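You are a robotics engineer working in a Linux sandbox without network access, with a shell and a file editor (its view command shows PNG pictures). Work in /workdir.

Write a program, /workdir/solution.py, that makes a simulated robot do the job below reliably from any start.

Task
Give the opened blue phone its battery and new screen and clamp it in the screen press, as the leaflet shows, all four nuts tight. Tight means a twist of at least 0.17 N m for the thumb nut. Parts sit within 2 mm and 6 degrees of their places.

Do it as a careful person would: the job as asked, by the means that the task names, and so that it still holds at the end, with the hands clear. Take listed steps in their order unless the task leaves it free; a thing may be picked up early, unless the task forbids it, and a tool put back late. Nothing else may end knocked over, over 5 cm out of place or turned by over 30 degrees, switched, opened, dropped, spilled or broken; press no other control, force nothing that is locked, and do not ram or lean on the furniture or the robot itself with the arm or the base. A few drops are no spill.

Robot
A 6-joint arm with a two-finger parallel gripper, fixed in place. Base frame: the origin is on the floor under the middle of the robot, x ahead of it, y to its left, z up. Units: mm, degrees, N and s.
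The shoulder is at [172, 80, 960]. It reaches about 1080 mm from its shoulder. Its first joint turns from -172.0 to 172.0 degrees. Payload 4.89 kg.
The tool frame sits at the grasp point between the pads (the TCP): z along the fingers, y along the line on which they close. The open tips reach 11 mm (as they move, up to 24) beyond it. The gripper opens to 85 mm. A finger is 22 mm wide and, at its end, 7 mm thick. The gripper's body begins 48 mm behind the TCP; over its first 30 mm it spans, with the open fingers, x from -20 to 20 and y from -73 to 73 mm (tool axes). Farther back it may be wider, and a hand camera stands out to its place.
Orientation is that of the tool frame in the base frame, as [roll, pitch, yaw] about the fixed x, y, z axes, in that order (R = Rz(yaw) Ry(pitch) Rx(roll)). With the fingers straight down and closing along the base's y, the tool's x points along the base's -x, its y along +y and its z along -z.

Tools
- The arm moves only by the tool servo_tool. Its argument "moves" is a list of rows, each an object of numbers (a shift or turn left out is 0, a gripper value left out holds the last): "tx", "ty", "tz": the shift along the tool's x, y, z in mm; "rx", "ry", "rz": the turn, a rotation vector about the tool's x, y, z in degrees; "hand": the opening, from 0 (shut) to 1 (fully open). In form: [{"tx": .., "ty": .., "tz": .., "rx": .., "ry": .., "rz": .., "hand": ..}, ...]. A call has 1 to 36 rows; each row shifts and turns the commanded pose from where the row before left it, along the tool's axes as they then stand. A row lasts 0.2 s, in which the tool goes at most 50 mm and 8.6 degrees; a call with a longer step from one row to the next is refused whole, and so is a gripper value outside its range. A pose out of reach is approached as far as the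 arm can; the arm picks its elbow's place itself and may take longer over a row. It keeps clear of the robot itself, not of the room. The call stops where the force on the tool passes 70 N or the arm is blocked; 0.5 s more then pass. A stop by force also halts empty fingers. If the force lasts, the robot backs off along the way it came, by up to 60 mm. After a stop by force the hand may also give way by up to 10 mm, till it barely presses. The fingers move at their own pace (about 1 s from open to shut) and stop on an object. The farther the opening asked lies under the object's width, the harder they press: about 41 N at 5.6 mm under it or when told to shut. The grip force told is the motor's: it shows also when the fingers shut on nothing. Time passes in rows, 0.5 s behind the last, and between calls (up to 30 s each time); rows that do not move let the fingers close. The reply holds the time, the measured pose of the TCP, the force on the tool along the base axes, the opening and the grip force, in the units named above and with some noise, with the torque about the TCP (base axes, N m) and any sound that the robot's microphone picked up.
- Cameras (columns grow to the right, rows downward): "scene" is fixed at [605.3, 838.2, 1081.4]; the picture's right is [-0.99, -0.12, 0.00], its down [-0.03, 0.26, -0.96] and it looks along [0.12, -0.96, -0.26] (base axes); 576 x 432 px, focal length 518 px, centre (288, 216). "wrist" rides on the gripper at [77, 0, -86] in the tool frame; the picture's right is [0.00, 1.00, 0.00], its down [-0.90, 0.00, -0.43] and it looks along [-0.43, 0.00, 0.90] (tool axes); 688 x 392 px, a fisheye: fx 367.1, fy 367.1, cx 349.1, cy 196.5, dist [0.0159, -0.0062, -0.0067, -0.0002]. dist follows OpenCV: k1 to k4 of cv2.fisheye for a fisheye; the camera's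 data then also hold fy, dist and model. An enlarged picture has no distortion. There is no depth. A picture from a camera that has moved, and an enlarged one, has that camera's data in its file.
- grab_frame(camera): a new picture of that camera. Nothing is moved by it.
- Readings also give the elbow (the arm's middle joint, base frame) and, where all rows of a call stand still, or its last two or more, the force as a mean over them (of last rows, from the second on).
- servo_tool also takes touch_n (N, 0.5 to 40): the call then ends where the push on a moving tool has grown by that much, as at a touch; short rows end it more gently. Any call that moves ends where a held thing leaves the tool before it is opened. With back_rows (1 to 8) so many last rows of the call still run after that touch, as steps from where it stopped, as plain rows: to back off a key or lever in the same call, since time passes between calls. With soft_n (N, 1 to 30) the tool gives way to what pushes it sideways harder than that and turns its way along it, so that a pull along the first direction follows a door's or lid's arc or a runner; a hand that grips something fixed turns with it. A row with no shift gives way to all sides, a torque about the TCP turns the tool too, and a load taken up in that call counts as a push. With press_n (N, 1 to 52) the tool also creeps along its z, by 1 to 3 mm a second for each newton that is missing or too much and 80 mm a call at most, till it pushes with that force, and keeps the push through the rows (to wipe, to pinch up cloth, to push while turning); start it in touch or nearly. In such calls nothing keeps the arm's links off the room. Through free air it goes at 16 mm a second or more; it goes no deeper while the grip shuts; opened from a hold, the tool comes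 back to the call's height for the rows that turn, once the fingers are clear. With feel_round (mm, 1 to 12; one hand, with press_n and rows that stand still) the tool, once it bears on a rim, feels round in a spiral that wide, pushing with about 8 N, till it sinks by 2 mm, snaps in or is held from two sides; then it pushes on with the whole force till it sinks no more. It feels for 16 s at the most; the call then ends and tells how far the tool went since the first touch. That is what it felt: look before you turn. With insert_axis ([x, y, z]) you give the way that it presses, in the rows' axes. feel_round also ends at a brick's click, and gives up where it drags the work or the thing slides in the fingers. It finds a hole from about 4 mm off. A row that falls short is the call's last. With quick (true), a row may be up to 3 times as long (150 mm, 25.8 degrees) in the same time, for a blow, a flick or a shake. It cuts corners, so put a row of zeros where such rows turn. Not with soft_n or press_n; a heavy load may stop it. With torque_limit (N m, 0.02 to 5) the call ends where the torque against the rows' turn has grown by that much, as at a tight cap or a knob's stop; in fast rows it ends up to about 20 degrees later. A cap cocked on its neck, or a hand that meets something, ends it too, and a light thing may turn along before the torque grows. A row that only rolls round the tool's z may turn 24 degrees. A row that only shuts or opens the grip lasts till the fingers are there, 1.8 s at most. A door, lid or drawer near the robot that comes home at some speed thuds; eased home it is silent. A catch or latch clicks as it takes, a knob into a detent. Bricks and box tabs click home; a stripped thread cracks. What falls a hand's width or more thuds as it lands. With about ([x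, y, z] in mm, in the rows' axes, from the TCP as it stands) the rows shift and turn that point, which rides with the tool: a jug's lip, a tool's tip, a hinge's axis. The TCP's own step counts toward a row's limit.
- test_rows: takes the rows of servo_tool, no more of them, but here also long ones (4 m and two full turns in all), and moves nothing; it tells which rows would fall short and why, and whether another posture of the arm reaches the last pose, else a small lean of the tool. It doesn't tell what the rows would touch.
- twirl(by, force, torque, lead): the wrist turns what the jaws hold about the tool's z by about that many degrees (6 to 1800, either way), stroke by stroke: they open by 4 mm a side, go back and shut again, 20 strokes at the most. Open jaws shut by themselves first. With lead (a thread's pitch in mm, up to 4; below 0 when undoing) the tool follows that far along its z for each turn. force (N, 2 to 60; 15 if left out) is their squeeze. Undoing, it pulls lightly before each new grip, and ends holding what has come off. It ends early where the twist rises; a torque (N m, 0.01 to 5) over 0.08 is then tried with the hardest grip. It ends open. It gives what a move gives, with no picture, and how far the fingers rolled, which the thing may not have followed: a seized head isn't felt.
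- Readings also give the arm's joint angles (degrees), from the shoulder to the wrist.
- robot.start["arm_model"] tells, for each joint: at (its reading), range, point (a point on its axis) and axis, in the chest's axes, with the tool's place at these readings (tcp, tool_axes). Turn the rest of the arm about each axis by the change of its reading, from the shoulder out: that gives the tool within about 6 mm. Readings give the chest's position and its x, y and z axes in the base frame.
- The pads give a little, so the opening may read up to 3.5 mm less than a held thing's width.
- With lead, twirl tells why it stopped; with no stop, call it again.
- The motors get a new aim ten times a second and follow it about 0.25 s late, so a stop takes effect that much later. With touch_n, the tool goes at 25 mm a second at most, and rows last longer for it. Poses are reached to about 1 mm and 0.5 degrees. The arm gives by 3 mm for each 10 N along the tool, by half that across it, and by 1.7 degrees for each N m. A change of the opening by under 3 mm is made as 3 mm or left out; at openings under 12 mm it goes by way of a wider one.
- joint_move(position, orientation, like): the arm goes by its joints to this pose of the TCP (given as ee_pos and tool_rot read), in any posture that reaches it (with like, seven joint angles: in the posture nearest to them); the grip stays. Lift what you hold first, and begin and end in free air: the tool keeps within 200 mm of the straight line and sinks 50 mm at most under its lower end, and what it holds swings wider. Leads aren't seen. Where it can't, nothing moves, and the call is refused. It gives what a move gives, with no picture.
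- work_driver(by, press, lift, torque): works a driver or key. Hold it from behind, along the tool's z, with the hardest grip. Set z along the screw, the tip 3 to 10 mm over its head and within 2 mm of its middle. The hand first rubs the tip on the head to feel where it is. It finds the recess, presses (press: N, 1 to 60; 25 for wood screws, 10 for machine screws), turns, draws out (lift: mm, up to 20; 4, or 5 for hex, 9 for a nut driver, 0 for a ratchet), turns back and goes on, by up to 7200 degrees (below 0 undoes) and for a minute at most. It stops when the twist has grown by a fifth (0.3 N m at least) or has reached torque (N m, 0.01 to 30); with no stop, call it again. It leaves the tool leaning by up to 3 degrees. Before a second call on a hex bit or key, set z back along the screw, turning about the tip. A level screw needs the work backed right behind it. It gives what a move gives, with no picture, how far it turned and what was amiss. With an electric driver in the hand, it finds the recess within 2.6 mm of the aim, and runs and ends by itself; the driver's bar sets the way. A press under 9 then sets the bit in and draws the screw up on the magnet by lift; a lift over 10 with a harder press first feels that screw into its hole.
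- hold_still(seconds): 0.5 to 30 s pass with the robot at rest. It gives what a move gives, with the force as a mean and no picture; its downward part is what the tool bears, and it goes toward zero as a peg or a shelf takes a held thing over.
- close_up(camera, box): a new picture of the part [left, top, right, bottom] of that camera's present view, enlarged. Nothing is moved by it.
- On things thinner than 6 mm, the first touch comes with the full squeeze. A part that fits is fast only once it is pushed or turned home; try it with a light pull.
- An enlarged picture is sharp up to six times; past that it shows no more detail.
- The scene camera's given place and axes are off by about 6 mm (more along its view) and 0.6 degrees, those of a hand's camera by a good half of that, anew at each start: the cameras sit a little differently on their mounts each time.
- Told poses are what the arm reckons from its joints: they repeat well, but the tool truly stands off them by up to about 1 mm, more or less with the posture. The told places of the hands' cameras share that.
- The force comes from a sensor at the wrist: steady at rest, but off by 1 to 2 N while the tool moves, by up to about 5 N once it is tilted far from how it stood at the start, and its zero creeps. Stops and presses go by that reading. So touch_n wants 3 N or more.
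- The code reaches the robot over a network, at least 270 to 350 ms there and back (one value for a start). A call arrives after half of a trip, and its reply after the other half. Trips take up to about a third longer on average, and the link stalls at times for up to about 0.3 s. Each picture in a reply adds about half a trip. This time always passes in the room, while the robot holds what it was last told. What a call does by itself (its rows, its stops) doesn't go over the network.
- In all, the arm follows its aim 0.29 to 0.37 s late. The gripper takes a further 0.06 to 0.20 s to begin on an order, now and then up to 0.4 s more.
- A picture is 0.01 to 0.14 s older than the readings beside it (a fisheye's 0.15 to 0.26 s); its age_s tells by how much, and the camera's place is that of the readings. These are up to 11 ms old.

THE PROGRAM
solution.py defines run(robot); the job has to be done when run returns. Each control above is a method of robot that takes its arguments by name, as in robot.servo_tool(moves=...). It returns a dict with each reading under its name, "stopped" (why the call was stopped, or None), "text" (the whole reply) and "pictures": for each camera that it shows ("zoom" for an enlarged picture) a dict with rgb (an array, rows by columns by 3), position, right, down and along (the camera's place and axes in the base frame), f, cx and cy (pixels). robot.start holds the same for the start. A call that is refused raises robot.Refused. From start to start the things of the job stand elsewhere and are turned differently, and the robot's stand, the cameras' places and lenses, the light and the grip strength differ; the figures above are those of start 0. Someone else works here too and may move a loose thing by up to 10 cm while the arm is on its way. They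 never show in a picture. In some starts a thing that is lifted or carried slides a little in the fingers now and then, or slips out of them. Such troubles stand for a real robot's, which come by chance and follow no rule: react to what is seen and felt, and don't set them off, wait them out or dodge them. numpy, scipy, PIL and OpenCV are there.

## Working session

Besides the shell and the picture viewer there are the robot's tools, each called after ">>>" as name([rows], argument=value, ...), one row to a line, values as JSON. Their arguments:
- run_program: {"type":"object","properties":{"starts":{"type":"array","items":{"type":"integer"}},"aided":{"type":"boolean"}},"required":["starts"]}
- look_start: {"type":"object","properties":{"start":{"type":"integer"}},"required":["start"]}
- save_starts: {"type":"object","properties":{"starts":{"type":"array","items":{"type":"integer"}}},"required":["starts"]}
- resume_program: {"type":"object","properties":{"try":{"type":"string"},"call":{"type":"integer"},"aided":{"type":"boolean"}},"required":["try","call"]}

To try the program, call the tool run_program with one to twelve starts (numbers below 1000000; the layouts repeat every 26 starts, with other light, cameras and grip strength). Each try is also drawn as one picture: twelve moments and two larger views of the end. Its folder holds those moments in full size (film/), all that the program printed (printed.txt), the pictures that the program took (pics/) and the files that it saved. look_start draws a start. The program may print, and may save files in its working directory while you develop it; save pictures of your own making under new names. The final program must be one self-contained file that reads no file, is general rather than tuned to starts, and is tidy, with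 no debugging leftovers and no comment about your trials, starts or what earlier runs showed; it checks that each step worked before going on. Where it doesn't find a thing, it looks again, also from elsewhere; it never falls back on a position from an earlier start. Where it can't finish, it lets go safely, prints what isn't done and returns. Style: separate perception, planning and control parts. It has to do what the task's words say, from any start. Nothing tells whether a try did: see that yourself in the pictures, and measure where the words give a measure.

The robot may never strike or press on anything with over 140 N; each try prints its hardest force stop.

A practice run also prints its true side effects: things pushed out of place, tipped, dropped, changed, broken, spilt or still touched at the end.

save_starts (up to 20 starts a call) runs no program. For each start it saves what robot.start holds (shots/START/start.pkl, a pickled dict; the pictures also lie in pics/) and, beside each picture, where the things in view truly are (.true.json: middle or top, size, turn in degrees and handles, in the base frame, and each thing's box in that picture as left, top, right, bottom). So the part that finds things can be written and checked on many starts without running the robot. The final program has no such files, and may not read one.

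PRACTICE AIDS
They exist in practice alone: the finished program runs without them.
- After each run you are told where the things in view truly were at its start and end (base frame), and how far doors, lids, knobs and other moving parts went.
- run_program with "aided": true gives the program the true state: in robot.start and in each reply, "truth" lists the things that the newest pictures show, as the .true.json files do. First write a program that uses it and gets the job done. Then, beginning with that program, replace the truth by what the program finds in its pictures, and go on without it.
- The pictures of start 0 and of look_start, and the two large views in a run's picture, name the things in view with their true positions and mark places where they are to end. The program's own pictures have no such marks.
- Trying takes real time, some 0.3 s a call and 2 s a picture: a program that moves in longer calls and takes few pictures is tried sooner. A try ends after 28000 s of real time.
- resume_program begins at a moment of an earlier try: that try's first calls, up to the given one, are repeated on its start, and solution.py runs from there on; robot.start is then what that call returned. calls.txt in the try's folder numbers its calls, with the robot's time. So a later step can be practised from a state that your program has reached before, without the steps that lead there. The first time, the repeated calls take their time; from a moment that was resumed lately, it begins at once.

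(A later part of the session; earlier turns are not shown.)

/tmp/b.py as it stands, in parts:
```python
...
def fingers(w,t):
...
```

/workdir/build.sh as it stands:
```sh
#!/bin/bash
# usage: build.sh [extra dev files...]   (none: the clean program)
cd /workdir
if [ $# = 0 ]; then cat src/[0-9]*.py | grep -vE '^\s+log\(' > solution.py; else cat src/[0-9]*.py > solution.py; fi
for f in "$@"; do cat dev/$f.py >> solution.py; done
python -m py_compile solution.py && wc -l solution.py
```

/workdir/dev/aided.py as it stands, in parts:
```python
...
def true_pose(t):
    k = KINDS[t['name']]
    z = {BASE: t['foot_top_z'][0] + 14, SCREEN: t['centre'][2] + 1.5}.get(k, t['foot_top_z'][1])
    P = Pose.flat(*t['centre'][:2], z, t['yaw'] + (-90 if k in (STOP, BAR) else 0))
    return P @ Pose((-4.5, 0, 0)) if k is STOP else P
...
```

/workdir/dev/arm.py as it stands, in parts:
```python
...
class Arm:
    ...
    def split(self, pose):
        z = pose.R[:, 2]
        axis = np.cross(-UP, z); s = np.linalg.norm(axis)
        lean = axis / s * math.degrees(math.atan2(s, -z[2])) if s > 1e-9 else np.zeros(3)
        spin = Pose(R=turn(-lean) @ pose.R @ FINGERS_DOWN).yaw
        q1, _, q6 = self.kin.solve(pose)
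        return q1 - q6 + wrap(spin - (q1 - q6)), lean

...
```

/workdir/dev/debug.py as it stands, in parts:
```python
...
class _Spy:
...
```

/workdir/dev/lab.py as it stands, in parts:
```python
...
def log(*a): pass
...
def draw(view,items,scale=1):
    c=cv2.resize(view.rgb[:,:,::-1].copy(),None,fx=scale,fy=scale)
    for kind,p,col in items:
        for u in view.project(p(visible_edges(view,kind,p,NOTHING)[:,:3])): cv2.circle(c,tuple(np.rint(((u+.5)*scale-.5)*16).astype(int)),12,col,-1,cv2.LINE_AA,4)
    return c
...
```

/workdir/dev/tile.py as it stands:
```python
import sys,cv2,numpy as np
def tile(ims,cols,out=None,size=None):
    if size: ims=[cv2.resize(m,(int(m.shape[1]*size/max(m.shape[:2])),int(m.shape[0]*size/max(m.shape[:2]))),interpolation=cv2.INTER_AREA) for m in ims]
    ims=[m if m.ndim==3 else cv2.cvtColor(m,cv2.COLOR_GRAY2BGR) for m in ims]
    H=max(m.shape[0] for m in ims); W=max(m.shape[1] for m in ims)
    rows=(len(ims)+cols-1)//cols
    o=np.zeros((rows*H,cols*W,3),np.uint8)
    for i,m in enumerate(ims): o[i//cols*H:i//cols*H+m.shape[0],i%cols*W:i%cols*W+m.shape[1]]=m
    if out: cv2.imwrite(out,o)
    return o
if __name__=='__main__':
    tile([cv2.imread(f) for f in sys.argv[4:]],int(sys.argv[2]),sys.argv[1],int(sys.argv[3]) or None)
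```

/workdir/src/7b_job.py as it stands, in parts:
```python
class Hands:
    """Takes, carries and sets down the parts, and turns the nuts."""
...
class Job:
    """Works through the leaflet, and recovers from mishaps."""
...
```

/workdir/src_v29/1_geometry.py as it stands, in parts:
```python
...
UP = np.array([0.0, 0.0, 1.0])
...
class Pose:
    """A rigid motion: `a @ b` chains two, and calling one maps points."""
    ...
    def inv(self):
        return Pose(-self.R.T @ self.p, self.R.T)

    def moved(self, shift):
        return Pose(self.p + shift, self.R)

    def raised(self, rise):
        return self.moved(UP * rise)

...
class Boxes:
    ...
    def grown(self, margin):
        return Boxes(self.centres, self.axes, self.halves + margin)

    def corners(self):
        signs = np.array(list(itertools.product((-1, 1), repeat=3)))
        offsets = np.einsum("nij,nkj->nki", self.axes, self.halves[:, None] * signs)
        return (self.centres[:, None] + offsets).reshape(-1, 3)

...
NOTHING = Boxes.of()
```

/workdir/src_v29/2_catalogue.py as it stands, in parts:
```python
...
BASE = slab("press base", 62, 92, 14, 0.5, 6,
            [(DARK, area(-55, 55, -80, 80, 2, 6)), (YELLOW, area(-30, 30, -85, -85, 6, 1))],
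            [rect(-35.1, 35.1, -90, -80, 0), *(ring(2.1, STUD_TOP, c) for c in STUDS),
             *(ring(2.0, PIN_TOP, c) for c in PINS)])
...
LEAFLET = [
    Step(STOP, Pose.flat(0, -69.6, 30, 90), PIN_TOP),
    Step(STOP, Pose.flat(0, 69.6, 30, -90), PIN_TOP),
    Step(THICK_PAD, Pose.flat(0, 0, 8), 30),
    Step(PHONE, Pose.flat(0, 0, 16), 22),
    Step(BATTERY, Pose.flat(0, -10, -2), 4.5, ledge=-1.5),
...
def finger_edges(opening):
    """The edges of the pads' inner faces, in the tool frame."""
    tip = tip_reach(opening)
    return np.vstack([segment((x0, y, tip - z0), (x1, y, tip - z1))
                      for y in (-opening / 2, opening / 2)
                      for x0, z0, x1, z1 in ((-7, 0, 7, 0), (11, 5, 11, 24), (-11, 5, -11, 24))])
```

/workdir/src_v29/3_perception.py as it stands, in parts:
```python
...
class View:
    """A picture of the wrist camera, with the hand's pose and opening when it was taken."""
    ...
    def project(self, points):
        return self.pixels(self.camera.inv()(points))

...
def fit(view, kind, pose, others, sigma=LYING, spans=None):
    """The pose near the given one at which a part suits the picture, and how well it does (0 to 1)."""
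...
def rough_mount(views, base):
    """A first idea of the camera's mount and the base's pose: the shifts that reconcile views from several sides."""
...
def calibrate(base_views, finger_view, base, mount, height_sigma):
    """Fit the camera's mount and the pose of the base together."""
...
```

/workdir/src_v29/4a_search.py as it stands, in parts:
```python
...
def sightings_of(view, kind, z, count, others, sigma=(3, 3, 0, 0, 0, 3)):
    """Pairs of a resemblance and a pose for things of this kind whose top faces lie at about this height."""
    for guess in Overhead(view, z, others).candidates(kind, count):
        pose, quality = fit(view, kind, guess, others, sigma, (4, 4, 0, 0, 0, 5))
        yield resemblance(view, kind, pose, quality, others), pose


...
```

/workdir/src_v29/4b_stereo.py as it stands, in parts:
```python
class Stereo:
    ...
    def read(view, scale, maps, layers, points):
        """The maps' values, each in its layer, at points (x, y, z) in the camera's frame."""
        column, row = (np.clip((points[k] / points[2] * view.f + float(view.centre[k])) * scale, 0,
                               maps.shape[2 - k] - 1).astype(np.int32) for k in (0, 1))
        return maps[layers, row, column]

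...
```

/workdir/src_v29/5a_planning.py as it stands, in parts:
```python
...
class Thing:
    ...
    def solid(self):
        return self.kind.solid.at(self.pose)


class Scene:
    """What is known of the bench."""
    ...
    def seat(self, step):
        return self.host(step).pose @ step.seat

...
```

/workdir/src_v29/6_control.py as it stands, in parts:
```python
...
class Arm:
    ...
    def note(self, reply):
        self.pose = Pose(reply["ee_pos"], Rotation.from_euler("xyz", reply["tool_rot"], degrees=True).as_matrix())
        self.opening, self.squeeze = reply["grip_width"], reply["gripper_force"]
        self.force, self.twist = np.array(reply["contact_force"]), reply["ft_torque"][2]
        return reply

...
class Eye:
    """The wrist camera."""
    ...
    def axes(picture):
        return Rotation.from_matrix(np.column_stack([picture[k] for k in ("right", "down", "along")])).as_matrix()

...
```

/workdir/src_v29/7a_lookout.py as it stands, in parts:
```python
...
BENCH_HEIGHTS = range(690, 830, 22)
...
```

View /tmp/a.png

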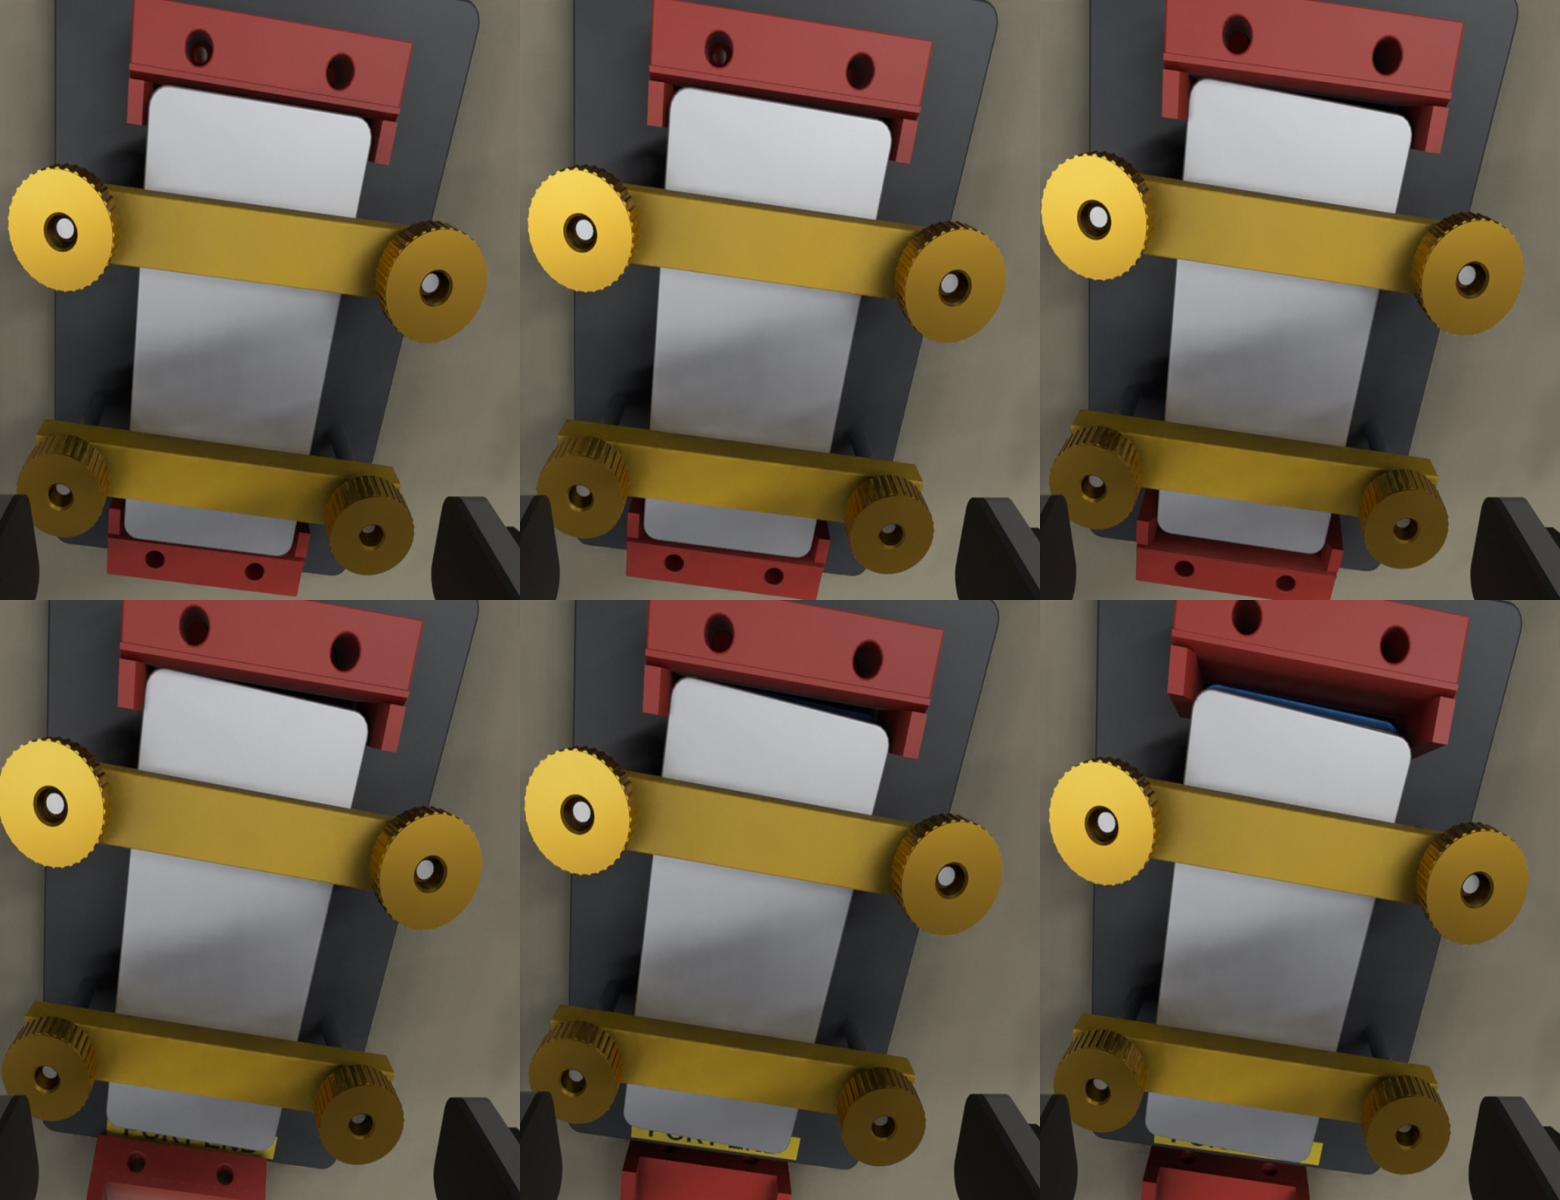

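```bash
cd /workdir && for d in runs/028_start*; do echo "== $d $(grep -c 'turned' $d/log.txt)"; grep 'turned' $d/log.txt | awk '{printf "%s/%s ", $3,$4; if (NR%4==0) printf "| "} END {print " sq " $5}'; done; cat dev/x_tight.py; cat dev/opts.py
```

```text
== runs/028_start52 24
36.0/0.02 35.5/0.02 35.5/0.04 35.5/0.05 | 45.83/0.08 35.0/0.06 40.83/0.15 34.17/0.16 | 24.5/0.25 34.17/0.17 21.33/0.24 27.5/0.23 | 24.0/0.26 14.17/0.23 24.0/0.23 4.0/0.23 | 28.0/0.32 16.0/0.23 28.0/0.25 4.0/0.31 | 28.0/0.28 16.0/0.28 4.0/0.25 4.0/0.27 |  sq 32.2
== runs/028_start53 20
36.0/0.01 33.83/0.04 36.0/0.02 35.5/0.03 | 43.0/0.12 42.5/0.12 34.17/0.04 33.33/0.06 | 9.17/0.24 26.67/0.27 15.83/0.25 36.33/0.29 | 12.0/0.27 8.0/0.26 12.0/0.3 12.0/0.24 | 16.0/0.26 8.0/0.31 12.0/0.26 16.0/0.35 |  sq 38.3
== runs/028_start54 28
33.83/0.04 35.5/0.03 35.5/0.03 35.5/0.03 | 47.5/0.09 46.67/0.16 43.33/0.07 43.33/0.1 | 35.83/0.25 33.17/0.2 36.5/0.19 35.83/0.21 | 36.0/0.21 36.0/0.22 4.0/0.27 20.0/0.23 | 28.0/0.23 24.0/0.23 4.0/0.26 28.0/0.28 | 28.0/0.29 32.0/0.24 4.0/0.23 28.0/0.29 | 4.0/0.24 4.0/0.23 4.0/0.26 28.0/0.3 |  sq 33.1
== runs/028_start55 40
33.83/0.04 34.67/0.03 34.67/0.03 35.5/0.04 | 39.17/0.14 33.33/0.05 44.17/0.12 40.0/0.14 | 34.17/0.26 39.17/0.18 35.0/0.25 23.0/0.27 | 4.0/0.24 16.5/0.25 12.0/0.26 24.0/0.26 | 8.0/0.27 20.0/0.23 12.0/0.26 28.0/0.3 | 36.0/0.22 20.0/0.27 12.0/0.25 28.0/0.29 | 12.0/0.24 20.0/0.28 36.0/0.22 28.0/0.24 | 12.0/0.25 20.0/0.24 16.0/0.24 32.0/0.29 | 12.0/0.25 20.0/0.23 16.0/0.21 4.0/0.22 | 12.0/0.23 24.0/0.21 16.0/0.27 4.0/0.28 |  sq 23.6
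== runs/028_start56 76
34.67/0.03 34.67/0.06 35.5/0.03 35.5/0.03 | 43.33/0.12 39.17/0.09 45.0/0.11 33.33/0.06 | 35.67/0.22 35.0/0.15 36.33/0.22 37.5/0.16 | 36.0/0.21 34.67/0.22 36.0/0.21 34.17/0.2 | 8.0/0.24 36.0/0.21 36.0/0.21 40.0/0.19 | 36.0/0.21 8.0/0.24 36.0/0.2 4.0/0.24 | 40.0/0.24 8.0/0.23 36.0/0.22 4.0/0.24 | 36.0/0.2 36.0/0.22 40.0/0.21 36.0/0.21 | 12.0/0.21 36.0/0.18 12.0/0.22 8.0/0.23 | 12.0/0.23 12.0/0.24 12.0/0.21 8.0/0.24 | 12.0/0.22 36.0/0.18 36.0/0.2 8.0/0.23 | 12.0/0.21 12.0/0.21 16.0/0.25 8.0/0.23 | 36.0/0.18 36.0/0.19 16.0/0.22 8.0/0.21 | 12.0/0.25 12.0/0.21 20.0/0.2 8.0/0.22 | 36.0/0.19 16.0/0.2 16.0/0.23 36.0/0.19 | 16.0/0.21 36.0/0.19 16.0/0.22 12.0/0.22 | 16.0/0.19 12.0/0.2 16.0/0.24 8.0/0.19 | 16.0/0.23 12.0/0.21 16.0/0.24 12.0/0.2 | 16.0/0.22 12.0/0.19 16.0/0.22 12.0/0.22 |  sq 21.2
== runs/028_start57 20
34.67/0.05 34.67/0.06 36.0/0.01 35.5/0.05 | 40.0/0.1 34.17/0.18 33.83/0.07 41.67/0.16 | 36.5/0.24 28.17/0.25 25.33/0.27 27.33/0.27 | 8.0/0.26 8.0/0.24 36.0/0.23 4.0/0.23 | 12.0/0.27 12.0/0.27 4.0/0.28 32.0/0.28 |  sq 30.2
== runs/028_start58 20
35.5/0.02 34.67/0.03 34.67/0.04 34.67/0.05 | 43.33/0.08 35.0/0.18 44.17/0.12 43.33/0.21 | 16.5/0.26 8.33/0.24 14.17/0.23 24.0/0.31 | 4.0/0.24 12.0/0.25 24.0/0.24 4.0/0.27 | 24.0/0.26 16.0/0.24 4.0/0.32 4.0/0.25 |  sq 44.5
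== runs/028_start59 20
46.33/0.06 34.67/0.04 34.67/0.03 34.67/0.07 | 39.17/0.12 45.83/0.15 43.33/0.11 40.0/0.12 | 9.17/0.29 20.0/0.28 30.0/0.23 9.17/0.27 | 8.0/0.27 20.0/0.25 4.0/0.3 8.0/0.26 | 12.0/0.23 4.0/0.24 4.0/0.41 8.0/0.25 |  sq 33.8
== runs/028_start60 20
35.5/0.03 33.83/0.04 36.0/0.02 34.67/0.04 | 45.0/0.07 35.83/0.19 34.17/0.12 40.0/0.11 | 33.83/0.3 12.0/0.24 22.5/0.24 18.0/0.24 | 4.0/0.24 20.0/0.31 28.0/0.25 24.0/0.28 | 4.0/0.26 20.0/0.27 4.0/0.31 4.0/0.26 |  sq 32.9
== runs/028_start61 20
33.0/0.05 34.67/0.04 33.83/0.04 33.83/0.04 | 40.0/0.11 44.17/0.08 41.67/0.18 45.83/0.14 | 29.83/0.28 25.0/0.23 24.67/0.26 26.17/0.24 | 4.0/0.29 32.0/0.27 32.0/0.33 28.0/0.29 | 4.0/0.3 4.0/0.29 4.0/0.26 28.0/0.34 |  sq 30.0
== runs/028_start62 20
34.67/0.05 33.83/0.04 35.5/0.03 36.0/0.03 | 45.0/0.02 40.0/0.13 43.33/0.2 33.33/0.1 | 17.5/0.27 16.67/0.25 24.0/0.26 18.33/0.24 | 4.0/0.27 20.0/0.33 4.0/0.27 4.0/0.25 | 24.0/0.29 4.0/0.27 4.0/0.27 8.0/0.24 |  sq 37.4
== runs/028_start63 20
35.5/0.03 36.0/0.01 36.0/0.03 34.67/0.04 | 41.67/0.14 40.5/0.18 43.33/0.16 44.17/0.13 | 23.0/0.29 8.33/0.24 11.67/0.24 16.33/0.24 | 4.0/0.34 4.0/0.24 16.0/0.34 20.0/0.28 | 4.0/0.37 8.0/0.24 16.0/0.25 4.0/0.29 |  sq 44.0
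def run(robot):
    job = resumed(robot, '018_start14'); arm = job.arm
    nuts = [t for t in job.scene.things if t.kind is NUT]
    log(brief(robot))
    def goto(i, roll=-100):
        p = [t for t in truth(robot) if t['name'] == 'thumb nut'][i]['centre']
        swing = job.reach.solve(hand_pose(p, 0))[0]
        at = hand_pose(np.r_[p[:2], 813 + tip_reach(24) - NUT.bite], swing - roll)
        arm.travel(at.raised(16), at.p[2] + 16, 33); arm.move(at); return at
    for rnd, (n, st) in enumerate([(1, 120), (1, 40), (2, 15), (2, 15), (2, 15), (2, 15), (2, 15), (2, 15), (2, 15)]):
        for i in range(4):
            at = goto(i); arm.jaws(0); tq = []
            for k in range(n):
                arm.roll(st, at.p); tq.append(arm.reply['ft_torque'][2])
            f = arm.force
            arm.jaws(33); a = brief(robot); robot.hold_still(seconds=2); b = brief(robot)
            log(rnd, i, tq, f, a, '' if a == b else '\n      THEN ' + b)
SALT = 3; QUICK = True
```

```bash
cd /workdir && for s in 84 85 86 87 88 89 90 91 92 93 94 95; do echo -n "$s: "; awk '/close_up/{printf "%s(%d) ", $1, $2}' runs/034_start$s/calls.txt | tr ' ' '\n' | tail -24 | tr '\n' ' '; echo; done
```

```text
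84: 734(1868) 738(1877) 740(1879) 772(1961) 774(1967) 804(2016) 837(2068) 878(2129) 932(2205) 991(2287) 1047(2366) 1103(2445) 1160(2525) 1216(2603) 1273(2682) 1330(2762) 1385(2840) 1432(2908) 1478(2975) 1527(3045) 1579(3118) 1621(3179) 1665(3245) 1712(3314) 
85: 365(806) 369(813) 371(816) 405(898) 407(905) 437(953) 470(1003) 510(1062) 564(1136) 620(1213) 681(1296) 735(1370) 789(1444) 834(1509) 877(1570) 930(1643) 969(1700) 1016(1766) 1067(1838) 1118(1908) 1166(1977) 1209(2039) 1254(2103) 1299(2167) 
86: 322(725) 324(727) 357(811) 359(816) 362(822) 364(827) 366(832) 380(874) 382(879) 384(884) 387(895) 391(905) 393(907) 434(1011) 436(1016) 439(1023) 444(1033) 446(1036) 479(1124) 481(1130) 511(1179) 544(1232) 578(1285) 612(1337) 
87: 417(924) 421(932) 423(934) 454(1016) 456(1022) 486(1070) 520(1123) 562(1184) 609(1252) 664(1327) 704(1385) 744(1444) 780(1497) 814(1548) 857(1610) 887(1657) 925(1712) 962(1768) 1007(1832) 1044(1888) 1081(1945) 1119(2002) 1156(2059) 1195(2117) 
88: 367(841) 369(848) 372(854) 376(862) 378(864) 409(946) 411(953) 414(960) 418(968) 420(971) 455(1063) 458(1070) 461(1078) 465(1085) 471(1098) 474(1105) 478(1113) 480(1115) 511(1202) 513(1208) 543(1258) 578(1314) 618(1375) 652(1428) 
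89: 526(1303) 529(1311) 532(1318) 536(1325) 542(1337) 545(1344) 549(1352) 551(1354) 585(1441) 588(1448) 591(1461) 595(1468) 601(1484) 604(1491) 608(1500) 610(1502) 641(1585) 643(1592) 673(1640) 706(1690) 749(1753) 796(1820) 831(1874) 861(1921) 
90: 347(757) 353(770) 356(776) 360(784) 362(787) 395(871) 398(879) 401(891) 407(903) 413(919) 416(926) 420(934) 422(936) 456(1024) 458(1030) 488(1079) 522(1132) 561(1192) 611(1266) 669(1347) 713(1413) 756(1478) 794(1536) 824(1585) 
91: 366(838) 372(850) 375(858) 379(866) 381(869) 412(953) 415(961) 418(970) 422(978) 428(990) 431(997) 435(1006) 437(1008) 470(1093) 472(1100) 502(1150) 535(1205) 576(1269) 630(1350) 675(1421) 716(1489) 754(1552) 797(1621) 826(1671) 
92: 319(750) 321(753) 354(844) 357(851) 360(859) 364(866) 370(879) 373(886) 377(895) 379(898) 410(989) 413(997) 416(1005) 420(1013) 426(1026) 429(1033) 433(1041) 435(1044) 468(1130) 470(1137) 500(1188) 533(1244) 568(1301) 609(1367) 
93: 328(741) 359(829) 362(836) 365(845) 370(854) 376(866) 379(873) 383(881) 385(884) 416(969) 419(977) 422(989) 427(999) 433(1015) 436(1022) 440(1030) 442(1033) 474(1119) 476(1125) 506(1175) 538(1227) 577(1286) 613(1342) 653(1402) 
94: 436(1089) 438(1095) 441(1103) 445(1112) 447(1114) 478(1197) 480(1203) 483(1210) 487(1219) 489(1222) 525(1314) 528(1321) 531(1329) 535(1337) 541(1349) 544(1356) 548(1365) 550(1367) 582(1454) 584(1461) 614(1511) 647(1566) 676(1615) 711(1670) 
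95: 331(828) 335(837) 337(839) 368(926) 370(932) 373(940) 377(948) 379(950) 410(1034) 412(1041) 415(1048) 419(1056) 421(1059) 454(1150) 456(1157) 459(1164) 463(1172) 465(1175) 496(1264) 498(1271) 528(1322) 561(1378) 604(1446) 631(1492) 
```

```bash
cd /workdir && cat dev/arm.py | head -60; cat dev/aided.py | head -40; cat runs/034_start91/pics/000_wrist.json; cat runs/034_start91/pics/005_zoom.json; ls shots | tr '\n' ' '
```

```text
import math
import numpy as np
import cv2
from scipy.spatial.transform import Rotation

UP = np.array([0.0, 0.0, 1.0])
FINGERS_DOWN = np.diag([-1.0, 1.0, -1.0])


def turn(rotvec_deg):
    return Rotation.from_rotvec(np.radians(rotvec_deg)).as_matrix()


def turn_of(matrix):
    return np.degrees(Rotation.from_matrix(matrix).as_rotvec())


def wrap(angle, period=360.0):
    return (angle + period / 2) % period - period / 2


def heading(angle):
    return np.array([math.cos(math.radians(angle)), math.sin(math.radians(angle)), 0.0])


class Pose:
    def __init__(self, p=(0, 0, 0), R=None):
        self.p = np.array(p, float)
        self.R = np.eye(3) if R is None else np.array(R, float)

    @staticmethod
    def flat(x, y, z, yaw):
        return Pose((x, y, z), turn([0, 0, yaw]))

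    def __matmul__(self, other):
        return Pose(self.p + self.R @ other.p, self.R @ other.R)

    def __call__(self, points):
        return np.asarray(points, float) @ self.R.T + self.p

    def inv(self):
        return Pose(-self.R.T @ self.p, self.R.T)

    def moved(self, shift):
        return Pose(self.p + shift, self.R)

    def raised(self, dz):
        return self.moved(UP * dz)

    @property
    def yaw(self):
        return math.degrees(math.atan2(self.R[1, 0], self.R[0, 0]))

    @property
    def tilt(self):
        return math.degrees(math.acos(min(1.0, abs(self.R[2, 2]))))

    def __repr__(self):
        return f"<{self.p[0]:.2f} {self.p[1]:.2f} {self.p[2]:.2f} yaw {self.yaw:.2f} tilt {self.tilt:.2f}>"


KINDS = {k.name: k for k in (BASE, STOP, THICK_PAD, TOP_PAD, PLATE, PHONE, BATTERY, SCREEN, BAR, NUT)}
def true_pose(t):
    k = KINDS[t['name']]
    z = {BASE: t['foot_top_z'][0] + 14, SCREEN: t['centre'][2] + 1.5}.get(k, t['foot_top_z'][1])
    P = Pose.flat(*t['centre'][:2], z, t['yaw'] + (-90 if k in (STOP, BAR) else 0))
    return P @ Pose((-4.5, 0, 0)) if k is STOP else P
def aided_stock(self):
    sc = self.scene; sc.things = [t for t in sc.things if t.fitted]
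    for pose in self.outposts():
        self.arm.travel(pose, pose.p[2], FULL_OPENING)
        r = self.arm.robot.grab_frame(camera='wrist'); v = self.eye.view(r['pictures']['wrist'])
        DBG['s'] = DBG.get('s', 0) + 1
        pickle.dump(dict(pic=r['pictures']['wrist'], tool=(v.tool.p, v.tool.R), mount=(v.mount.p, v.mount.R), opening=v.opening, truth=r['truth'], base=(sc.base.pose.p, sc.base.pose.R)), open(f"s{DBG['s']:02d}.pkl", 'wb'))
        for t in r['truth'] + (self.arm.robot.start['truth'] if DBG['s'] == 5 else []):
            if t['name'] in KINDS and t['name'] != 'press base':
                P = true_pose(t).raised(sc.mat - 742)
                if not any(o.kind.name == t['name'] and length(o.pose.p - P.p) < 6 for o in sc.things):
                    sc.add(Thing(KINDS[t['name']], P))
                    if DBG['s'] > 5 or t['tilt']: log('stock', t['name'], t['centre'], t['yaw'], t['tilt'])
def aided_survey(self):
    T = self.arm.robot.start['truth']
    for az in (0, -35):
        self.arm.travel(hand_pose(self.reach.point(620, az, 1080), az), 1080, FULL_OPENING)
        r = self.arm.robot.grab_frame(camera='wrist'); v = self.eye.view(r['pictures']['wrist'])
        pickle.dump(dict(pic=r['pictures']['wrist'], tool=(v.tool.p, v.tool.R), mount=(v.mount.p, v.mount.R), opening=v.opening, truth=r['truth']), open(f"b{-az:02d}.pkl", 'wb'))
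    self.scene = Scene(self.calibrate(true_pose([t for t in T if t['name'] == 'press base'][0])))
    self.take_stock()
Job.survey = aided_survey; Job.take_stock = aided_stock
{"position": [408.6, 235.1, 1176.0], "right": [-0.0004, 1.0, 0.0], "down": [0.9017, 0.0004, 0.4323], "along": [0.4323, 0.0002, -0.9017], "f": 367.1, "cx": 349.1, "cy": 196.5, "fy": 367.1, "dist": [0.0159, -0.0062, -0.0067, -0.0002], "model": "fisheye", "age_s": 0.24}{"position": [638.3, -164.8, 956.6], "right": [0.2766, 0.961, 0.0003], "down": [0.6734, -0.1941, 0.7134], "along": [0.6856, -0.1971, -0.7008], "f": 775.8, "cx": 297.4, "cy": 490.3, "age_s": 0.239}0 1 10 11 12 13 14 15 16 17 18 19 2 20 21 22 23 24 25 3 4 5 6 7 8 9 
```

>>> save_starts(starts=[91,84])

```text
shots/91: start.pkl, pics/000_scene.true.json, pics/000_wrist.true.json
shots/84: start.pkl, pics/000_scene.true.json, pics/000_wrist.true.json
```

```bash
cd /workdir && cat > dev/mkpress.py <<'E'
# usage: mkpress.py RUN START -> dev/press.py (get_ready with every part in its seat; mount from the run's pictures)
import base64
exec(open('/workdir/dev/lab.py').read())
run,start=sys.argv[1:3]
st=pickle.load(open(f'/workdir/shots/{start}/start.pkl','rb'))
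pose0=Pose(st['ee_pos'],Rotation.from_euler('xyz',st['tool_rot'],degrees=True).as_matrix()); lens=st['pictures']['wrist']
told=pose0.inv()@Pose(lens['position'],Eye.axes(lens))
def view(f,opening=85):
    j=json.load(open(f)); j['rgb']=cv2.imread(f[:-5]+'.png')[:,:,::-1]
    if 'dist' in j: j['dist']=np.array(j['dist'])
    return View(j,Pose(j['position'],Eye.axes(j))@told.inv(),opening,told)
Z=sorted(glob.glob(f'/workdir/runs/{run}/pics/*_zoom.json'))
views=[view(f) for f in Z[:4]]; fingers=view(Z[4],45)
T=[t for c in('scene','wrist') for t in json.load(open(f'/workdir/shots/{start}/pics/000_{c}.true.json'))['things'] if t['name']=='press base'][0]
b0=true_pose(T)
base,mount,q=calibrate(views,fingers,*rough_mount(views,b0),5.0); rise=b0.p[2]-base.p[2]
base,mount,q=calibrate(views,fingers,base.raised(rise),mount.moved(-UP*rise),0); print(b0,base,mount,q)
st['pictures']={'wrist':dict(lens,rgb=lens['rgb'].shape)}
open('/workdir/dev/press.py','w').write(f'''
import base64
_START = pickle.loads(base64.b64decode({base64.b64encode(pickle.dumps(st))!r}))
_START['pictures']['wrist']['rgb'] = np.zeros(_START['pictures']['wrist']['rgb'], np.uint8)
_Spy.start = _START
def _ready(self):
    self.arm.note(self.arm.robot._r.start); self.arm.aim = self.arm.pose
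    sc = Scene(Pose({base.p.tolist()}, {base.R.tolist()})); self.lookout.scene = sc; self.lookout.eye.mount = Pose({mount.p.tolist()}, {mount.R.tolist()})
    sc.outline = cv2.convexHull(np.float32(sc.base.solid.grown(200).corners()[:, :2])); self.last_seen = sc.base.pose.p
    for step in LEAFLET:
        t = Thing(step.kind, sc.seat(step), True); sc.things.append(t); self.done[step] = t
Job.get_ready = _ready
''')
E
python dev/mkpress.py 034_start91 91 && cat > dev/watch.py <<'E'

_turn_nut = Hands.turn_nut
def _tn(self, nut, *a):
    r = _turn_nut(self, nut, *a)
    T = self.arm.robot._r.grab_frame(camera='scene').get('truth') or []
    log('   truth', [(t['name'][-4:], *map(int, t['centre']), int(t['yaw']), int(t['tilt'])) for t in T if t['name'] in ('press base', 'end stop', 'press plate')], [(t['centre'][2], int(t['yaw'])) for t in T if t['name'] == 'thumb nut'])
    return r
Hands.turn_nut = _tn
E
./build.sh debug press watch; sed -n 625,634p runs/034_start91/calls.txt
```

```text
<808.00 -216.00 756.00 r 0.0 0.0 yaw 67.00> <808.60 -215.73 756.00 r 0.0 0.0 yaw 65.47> <71.98 -1.16 -86.15 r -19.9 -20.6 yaw 91.13> 0.803915499739419
2402 solution.py
625 1343.8 s servo_tool
626 1345.0 s servo_tool
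627 1346.8 s servo_tool
628 1348.3 s servo_tool
629 1350.3 s servo_tool
630 1350.7 s close_up
631 1354.8 s servo_tool
632 1356.8 s servo_tool
633 1358.5 s servo_tool
634 1359.7 s servo_tool
```

```bash
cd /workdir && cat >> dev/mkpress.py <<'E'
for v in views: v.mount=mount
cv2.imwrite('/tmp/a.png',np.hstack([cv2.resize(draw(v,[(BASE,base,(0,255,0))]),(450,450)) for v in views]))
for v in views: print(v.tool, fit(v,BASE,base,NOTHING,(5,5,1,0,0,3),(5,5,0,0,0,4)))
E
python dev/mkpress.py 034_start91 91; ls runs/034_start91/pics/*zoom.json | head -6;  python -c "
import json
for c in('scene','wrist'):
  print([t for t in json.load(open(f'shots/91/pics/000_{c}.true.json'))['things'] if t['name']=='press base'])"
```

```text
<808.00 -216.00 756.00 r 0.0 0.0 yaw 67.00> <808.60 -215.73 756.00 r 0.0 0.0 yaw 65.47> <71.98 -1.16 -86.15 r -19.9 -20.6 yaw 91.13> 0.803915499739419
<736.12 -193.70 901.63 r 22.4 158.6 yaw 163.91> (<809.50 -216.13 755.93 r 0.0 0.0 yaw 65.53>, 0.7581068886080016)
<783.72 -206.40 901.38 r -160.2 -81.6 yaw 54.01> (<808.59 -215.70 755.91 r 0.0 0.0 yaw 65.42>, 0.9223004831431072)
<784.85 -207.09 901.75 r -131.6 122.6 yaw -85.92> (<808.55 -215.78 756.07 r 0.0 0.0 yaw 65.47>, 0.9039226989915463)
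<802.71 -213.20 901.32 r 24.9 178.2 yaw 164.09> (<808.62 -215.75 756.04 r 0.0 0.0 yaw 65.46>, 0.9118666530892268)
runs/034_start91/pics/005_zoom.json
runs/034_start91/pics/008_zoom.json
runs/034_start91/pics/011_zoom.json
runs/034_start91/pics/014_zoom.json
runs/034_start91/pics/016_zoom.json
runs/034_start91/pics/039_zoom.json
[{'name': 'press base', 'centre': [808.0, -216.0, 775.0], 'size': [124.0, 184.0, 67.0], 'yaw': 67.0, 'tilt': 0, 'foot_top_z': [742.0, 809.0], 'box': [219, 222, 325, 283]}]
[{'name': 'press base', 'centre': [808.0, -216.0, 775.0], 'size': [124.0, 184.0, 67.0], 'yaw': 67.0, 'tilt': 0, 'foot_top_z': [742.0, 809.0], 'box': [62, 235, 143, 338]}]
```

View /tmp/a.png

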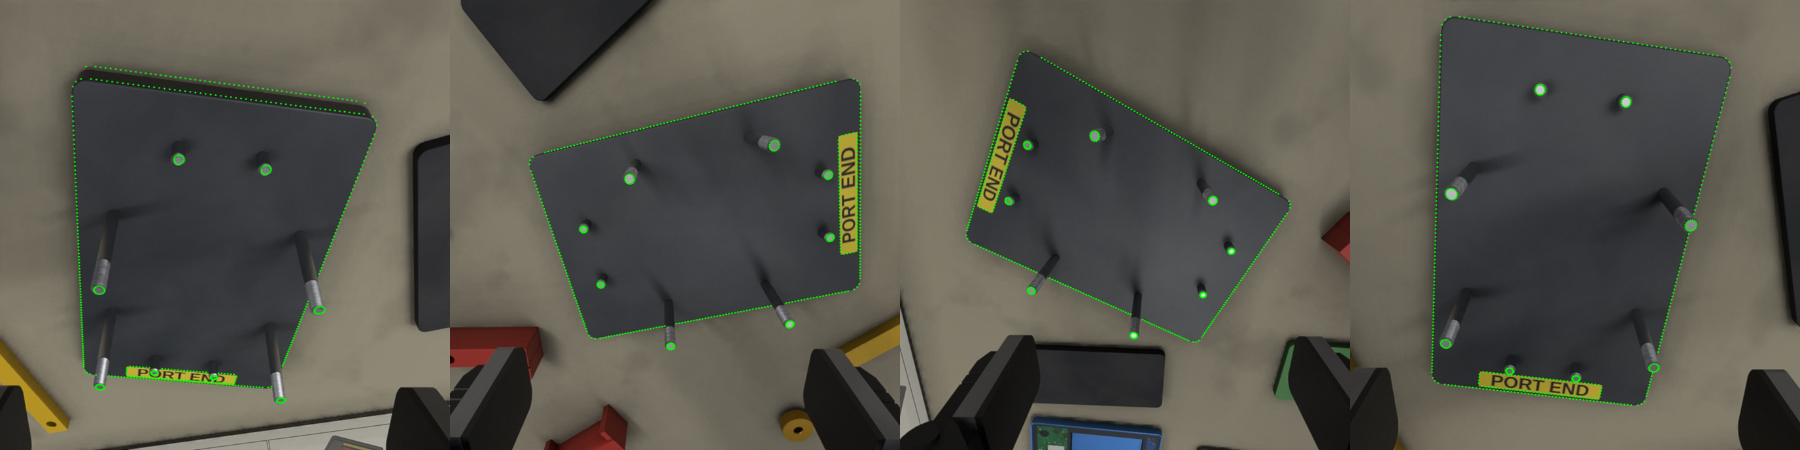

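```bash
cd /workdir && python - <<'E'
import glob,re,json,pickle,numpy as np
from scipy.spatial.transform import Rotation as Ro
for d in sorted(glob.glob('runs/028_start*')+glob.glob('runs/031_start*')+glob.glob('runs/029_start*')):
    s=int(d.split('start')[-1]); L=[l for l in open(d+'/log.txt') if 'calibrated' in l]
    T=[t for c in('scene','wrist') for t in json.load(open(f'shots/{s%26}/pics/000_{c}.true.json'))['things'] if t['name']=='press base'][0]
    v=pickle.load(open(d+'/v020.pkl','rb')); R=v['mount'][1]
    yaw=float(re.search(r'yaw ([-\d.]+)',L[-1]).group(1))
    print(d[5:],'dyaw %.2f'%(yaw-T['yaw']),'mount yaw %.2f'%np.degrees(np.arctan2(R[1,0],R[0,0])),L[-1].strip()[-34:], T['centre'][:2], re.search(r'<([-\d.]+ [-\d.]+)',L[-1]).group(1))
E
```

```text
028_start52 dyaw 0.36 mount yaw 89.44 94.64> 0.83 [ 78.24   1.16 -86.76] [818.0, -50.0] 817.61 -49.96
028_start53 dyaw 0.42 mount yaw 89.92 82.58> 0.81 [ 73.77   0.82 -82.66] [746.0, -206.0] 746.73 -204.87
028_start54 dyaw -0.04 mount yaw 89.72 89.04> 0.84 [ 75.79  -3.59 -82.82] [783.0, -90.0] 782.63 -89.97
028_start55 dyaw -0.26 mount yaw 89.87 78.26> 0.87 [ 77.24  -0.38 -78.45] [819.0, 96.0] 820.05 96.42
028_start56 dyaw -0.14 mount yaw 89.67 79.86> 0.79 [ 81.85   3.86 -90.17] [656.0, -58.0] 655.83 -58.20
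028_start57 dyaw 0.08 mount yaw 89.76 90.92> 0.82 [ 75.22   0.38 -87.19] [816.0, -100.0] 815.75 -99.76
028_start58 dyaw 0.65 mount yaw 89.74  89.65> 0.8 [ 73.13   0.77 -76.13] [851.0, -138.0] 851.16 -138.70
028_start59 dyaw 0.24 mount yaw 89.98 35.76> 0.83 [ 77.12   1.58 -88.32] [552.0, -548.0] 552.96 -548.46
028_start60 dyaw 0.08 mount yaw 90.31 94.92> 0.81 [ 78.34   1.03 -88.65] [876.0, -162.0] 875.54 -163.64
028_start61 dyaw 0.47 mount yaw 89.63  3.47> 0.87 [ 80.6   -2.13 -86.74] [853.0, -94.0] 853.18 -94.57
028_start62 dyaw 0.37 mount yaw 89.82 80.63> 0.83 [ 77.03  -0.41 -82.84] [865.0, -84.0] 864.26 -84.54
028_start63 dyaw 0.21 mount yaw 90.12 89.79> 0.83 [ 75.52  -1.2  -85.11] [838.0, -201.0] 839.07 -200.24
029_start29 dyaw -0.13 mount yaw 90.21 78.13> 0.82 [ 79.12  -0.75 -88.62] [819.0, 96.0] 819.19 95.90
029_start31 dyaw -0.03 mount yaw 90.17 91.03> 0.83 [ 79.56  -1.11 -89.41] [816.0, -100.0] 815.81 -99.56
029_start36 dyaw 0.48 mount yaw 89.91 80.52> 0.82 [ 75.23   0.1  -86.07] [865.0, -84.0] 865.49 -83.97
029_start65 dyaw -0.24 mount yaw 89.77 66.76> 0.82 [ 75.25   2.02 -87.95] [808.0, -216.0] 807.93 -215.67
029_start67 dyaw 0.29 mount yaw 90.25 87.71> 0.76 [ 78.5   -0.61 -85.88] [858.0, -194.0] 857.63 -194.09
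029_start68 dyaw 0.38 mount yaw 89.98 95.62> 0.85 [ 78.93   3.46 -87.04] [763.0, -95.0] 763.21 -95.48
029_start69 dyaw 0.59 mount yaw 89.85 92.59> 0.86 [ 78.1    1.56 -89.8 ] [840.0, 104.0] 840.19 102.67
029_start71 dyaw 0.11 mount yaw 90.07  89.11> 0.8 [ 76.83   0.77 -88.19] [872.0, -153.0] 872.61 -153.44
029_start72 dyaw -0.26 mount yaw 90.09 84.26> 0.82 [ 79.24  -1.7  -87.4 ] [809.0, -109.0] 809.97 -109.07
029_start73 dyaw 0.07 mount yaw 90.15 90.93> 0.81 [ 77.51  -0.18 -81.06] [792.0, -256.0] 791.63 -256.61
029_start75 dyaw -0.47 mount yaw 90.20 93.47> 0.77 [ 76.95  -0.93 -84.57] [819.0, -148.0] 818.79 -148.34
029_start77 dyaw 0.17 mount yaw 89.85 97.83> 0.78 [ 82.27  -2.66 -86.3 ] [841.0, -48.0] 841.12 -48.07
031_start27 dyaw 0.32 mount yaw 90.28 82.68> 0.79 [ 75.77   0.23 -86.3 ] [746.0, -206.0] 745.84 -205.75
031_start30 dyaw -0.06 mount yaw 89.89 79.94> 0.83 [ 80.17  -1.55 -91.04] [656.0, -58.0] 655.64 -58.63
031_start35 dyaw 0.18 mount yaw 90.07  3.18> 0.81 [ 76.6    1.38 -88.9 ] [853.0, -94.0] 853.42 -95.44
031_start39 dyaw -0.34 mount yaw 90.21 66.66> 0.81 [ 77.19   0.25 -82.39] [808.0, -216.0] 808.25 -215.94
031_start42 dyaw 0.42 mount yaw 89.83 95.58> 0.88 [ 76.64  -3.87 -82.96] [763.0, -95.0] 763.42 -95.25
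031_start45 dyaw 0.48 mount yaw 89.89 89.48> 0.84 [ 77.81   1.95 -83.95] [872.0, -153.0] 872.24 -152.95
031_start46 dyaw -0.08 mount yaw 90.25 84.08> 0.81 [ 81.06  -1.38 -90.4 ] [809.0, -109.0] 809.68 -109.12
031_start49 dyaw -0.50 mount yaw 89.89 93.50> 0.82 [ 75.63  -0.57 -85.93] [819.0, -148.0] 818.51 -148.43
031_start51 dyaw 0.00 mount yaw 89.88 98.00> 0.82 [ 78.01   2.56 -88.13] [841.0, -48.0] 840.91 -48.63
031_start64 dyaw -0.07 mount yaw 89.55 93.07> 0.86 [ 76.27  -3.16 -84.31] [877.0, -116.0] 876.43 -116.02
031_start66 dyaw 0.09 mount yaw 89.90 -89.91> 0.8 [ 78.88   0.78 -84.85] [824.0, -152.0] 823.56 -151.64
031_start70 dyaw 0.32 mount yaw 90.30 88.68> 0.84 [ 78.48   1.08 -86.5 ] [900.0, -112.0] 899.54 -111.87
```

```bash
cd /workdir && cat > /tmp/c.py <<'E'
src=open('/workdir/dev/mkpress.py').read().split("b0=true_pose(T)")[0]
import sys; sys.argv=['','034_start91','91']; exec(src)
far=view(f'/workdir/runs/{run}/pics/002_wrist.json')
s,b0=max([s for z in BENCH_HEIGHTS for s in sightings_of(far, BASE, z, 1, NOTHING, (5, 5, 15, 0, 0, 3))],key=lambda s:s[0]); print(s,b0)
b,m=rough_mount(views,b0); print('rough',b,m)
base,mount,q=calibrate(views+[far],fingers,b,m,5.0); print(base,mount,q); rise=756-base.p[2]
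base,mount,q=calibrate(views+[far],fingers,base.raised(rise),mount.moved(-UP*rise),0); print(base,mount,q)
for i in range(3):
    base,mount,q=calibrate(views+[far],fingers,base,mount,0); print(base,mount,q)
fingers.mount=mount
c=fingers.rgb[:,:,::-1].copy()
for u in fingers.project(fingers.tool(finger_edges(45)[:,:3])): cv2.circle(c,tuple(np.rint(u*16).astype(int)),14,(0,255,0),-1,cv2.LINE_AA,4)
cv2.imwrite('/tmp/a.png',cv2.resize(c,None,fx=1.6,fy=1.6))
for v in views+[far]: v.mount=mount; print(fit(v,BASE,base,NOTHING,(5,5,1,0,0,3),(5,5,0,0,0,4)))
E
python /tmp/c.py
```

```text
0.7160940113337073 <803.07 -213.05 750.98 r 0.0 0.0 yaw 66.59>
rough <808.83 -215.39 758.20 r 0.0 0.0 yaw 66.59> <71.08 -3.27 -88.79 r -20.0 -20.0 yaw 89.98>
<808.76 -215.37 758.44 r 0.0 0.0 yaw 66.66> <72.17 -2.46 -88.53 r -20.1 -20.4 yaw 89.94> 0.8113178630775049
<808.77 -215.33 756.00 r 0.0 0.0 yaw 66.69> <72.12 -2.45 -86.08 r -20.1 -20.3 yaw 89.91> 0.7560416404515081
<808.77 -215.33 756.00 r 0.0 0.0 yaw 66.69> <72.11 -2.45 -86.09 r -20.1 -20.3 yaw 89.91> 0.756267817586311
<808.77 -215.33 756.00 r 0.0 0.0 yaw 66.69> <72.11 -2.45 -86.09 r -20.1 -20.3 yaw 89.91> 0.7562623125541776
<808.77 -215.33 756.00 r 0.0 0.0 yaw 66.69> <72.11 -2.45 -86.09 r -20.1 -20.3 yaw 89.91> 0.7562629604316886
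(<809.64 -215.66 755.97 r 0.0 0.0 yaw 66.71>, 0.792924932752622)
(<808.87 -215.26 755.89 r 0.0 0.0 yaw 66.65>, 0.928656150194316)
(<808.60 -215.26 756.08 r 0.0 0.0 yaw 66.69>, 0.906216472765056)
(<808.73 -215.51 756.07 r 0.0 0.0 yaw 66.68>, 0.9121328170039904)
(<809.34 -216.54 754.13 r 0.0 0.0 yaw 66.63>, 0.759170686216856)
```

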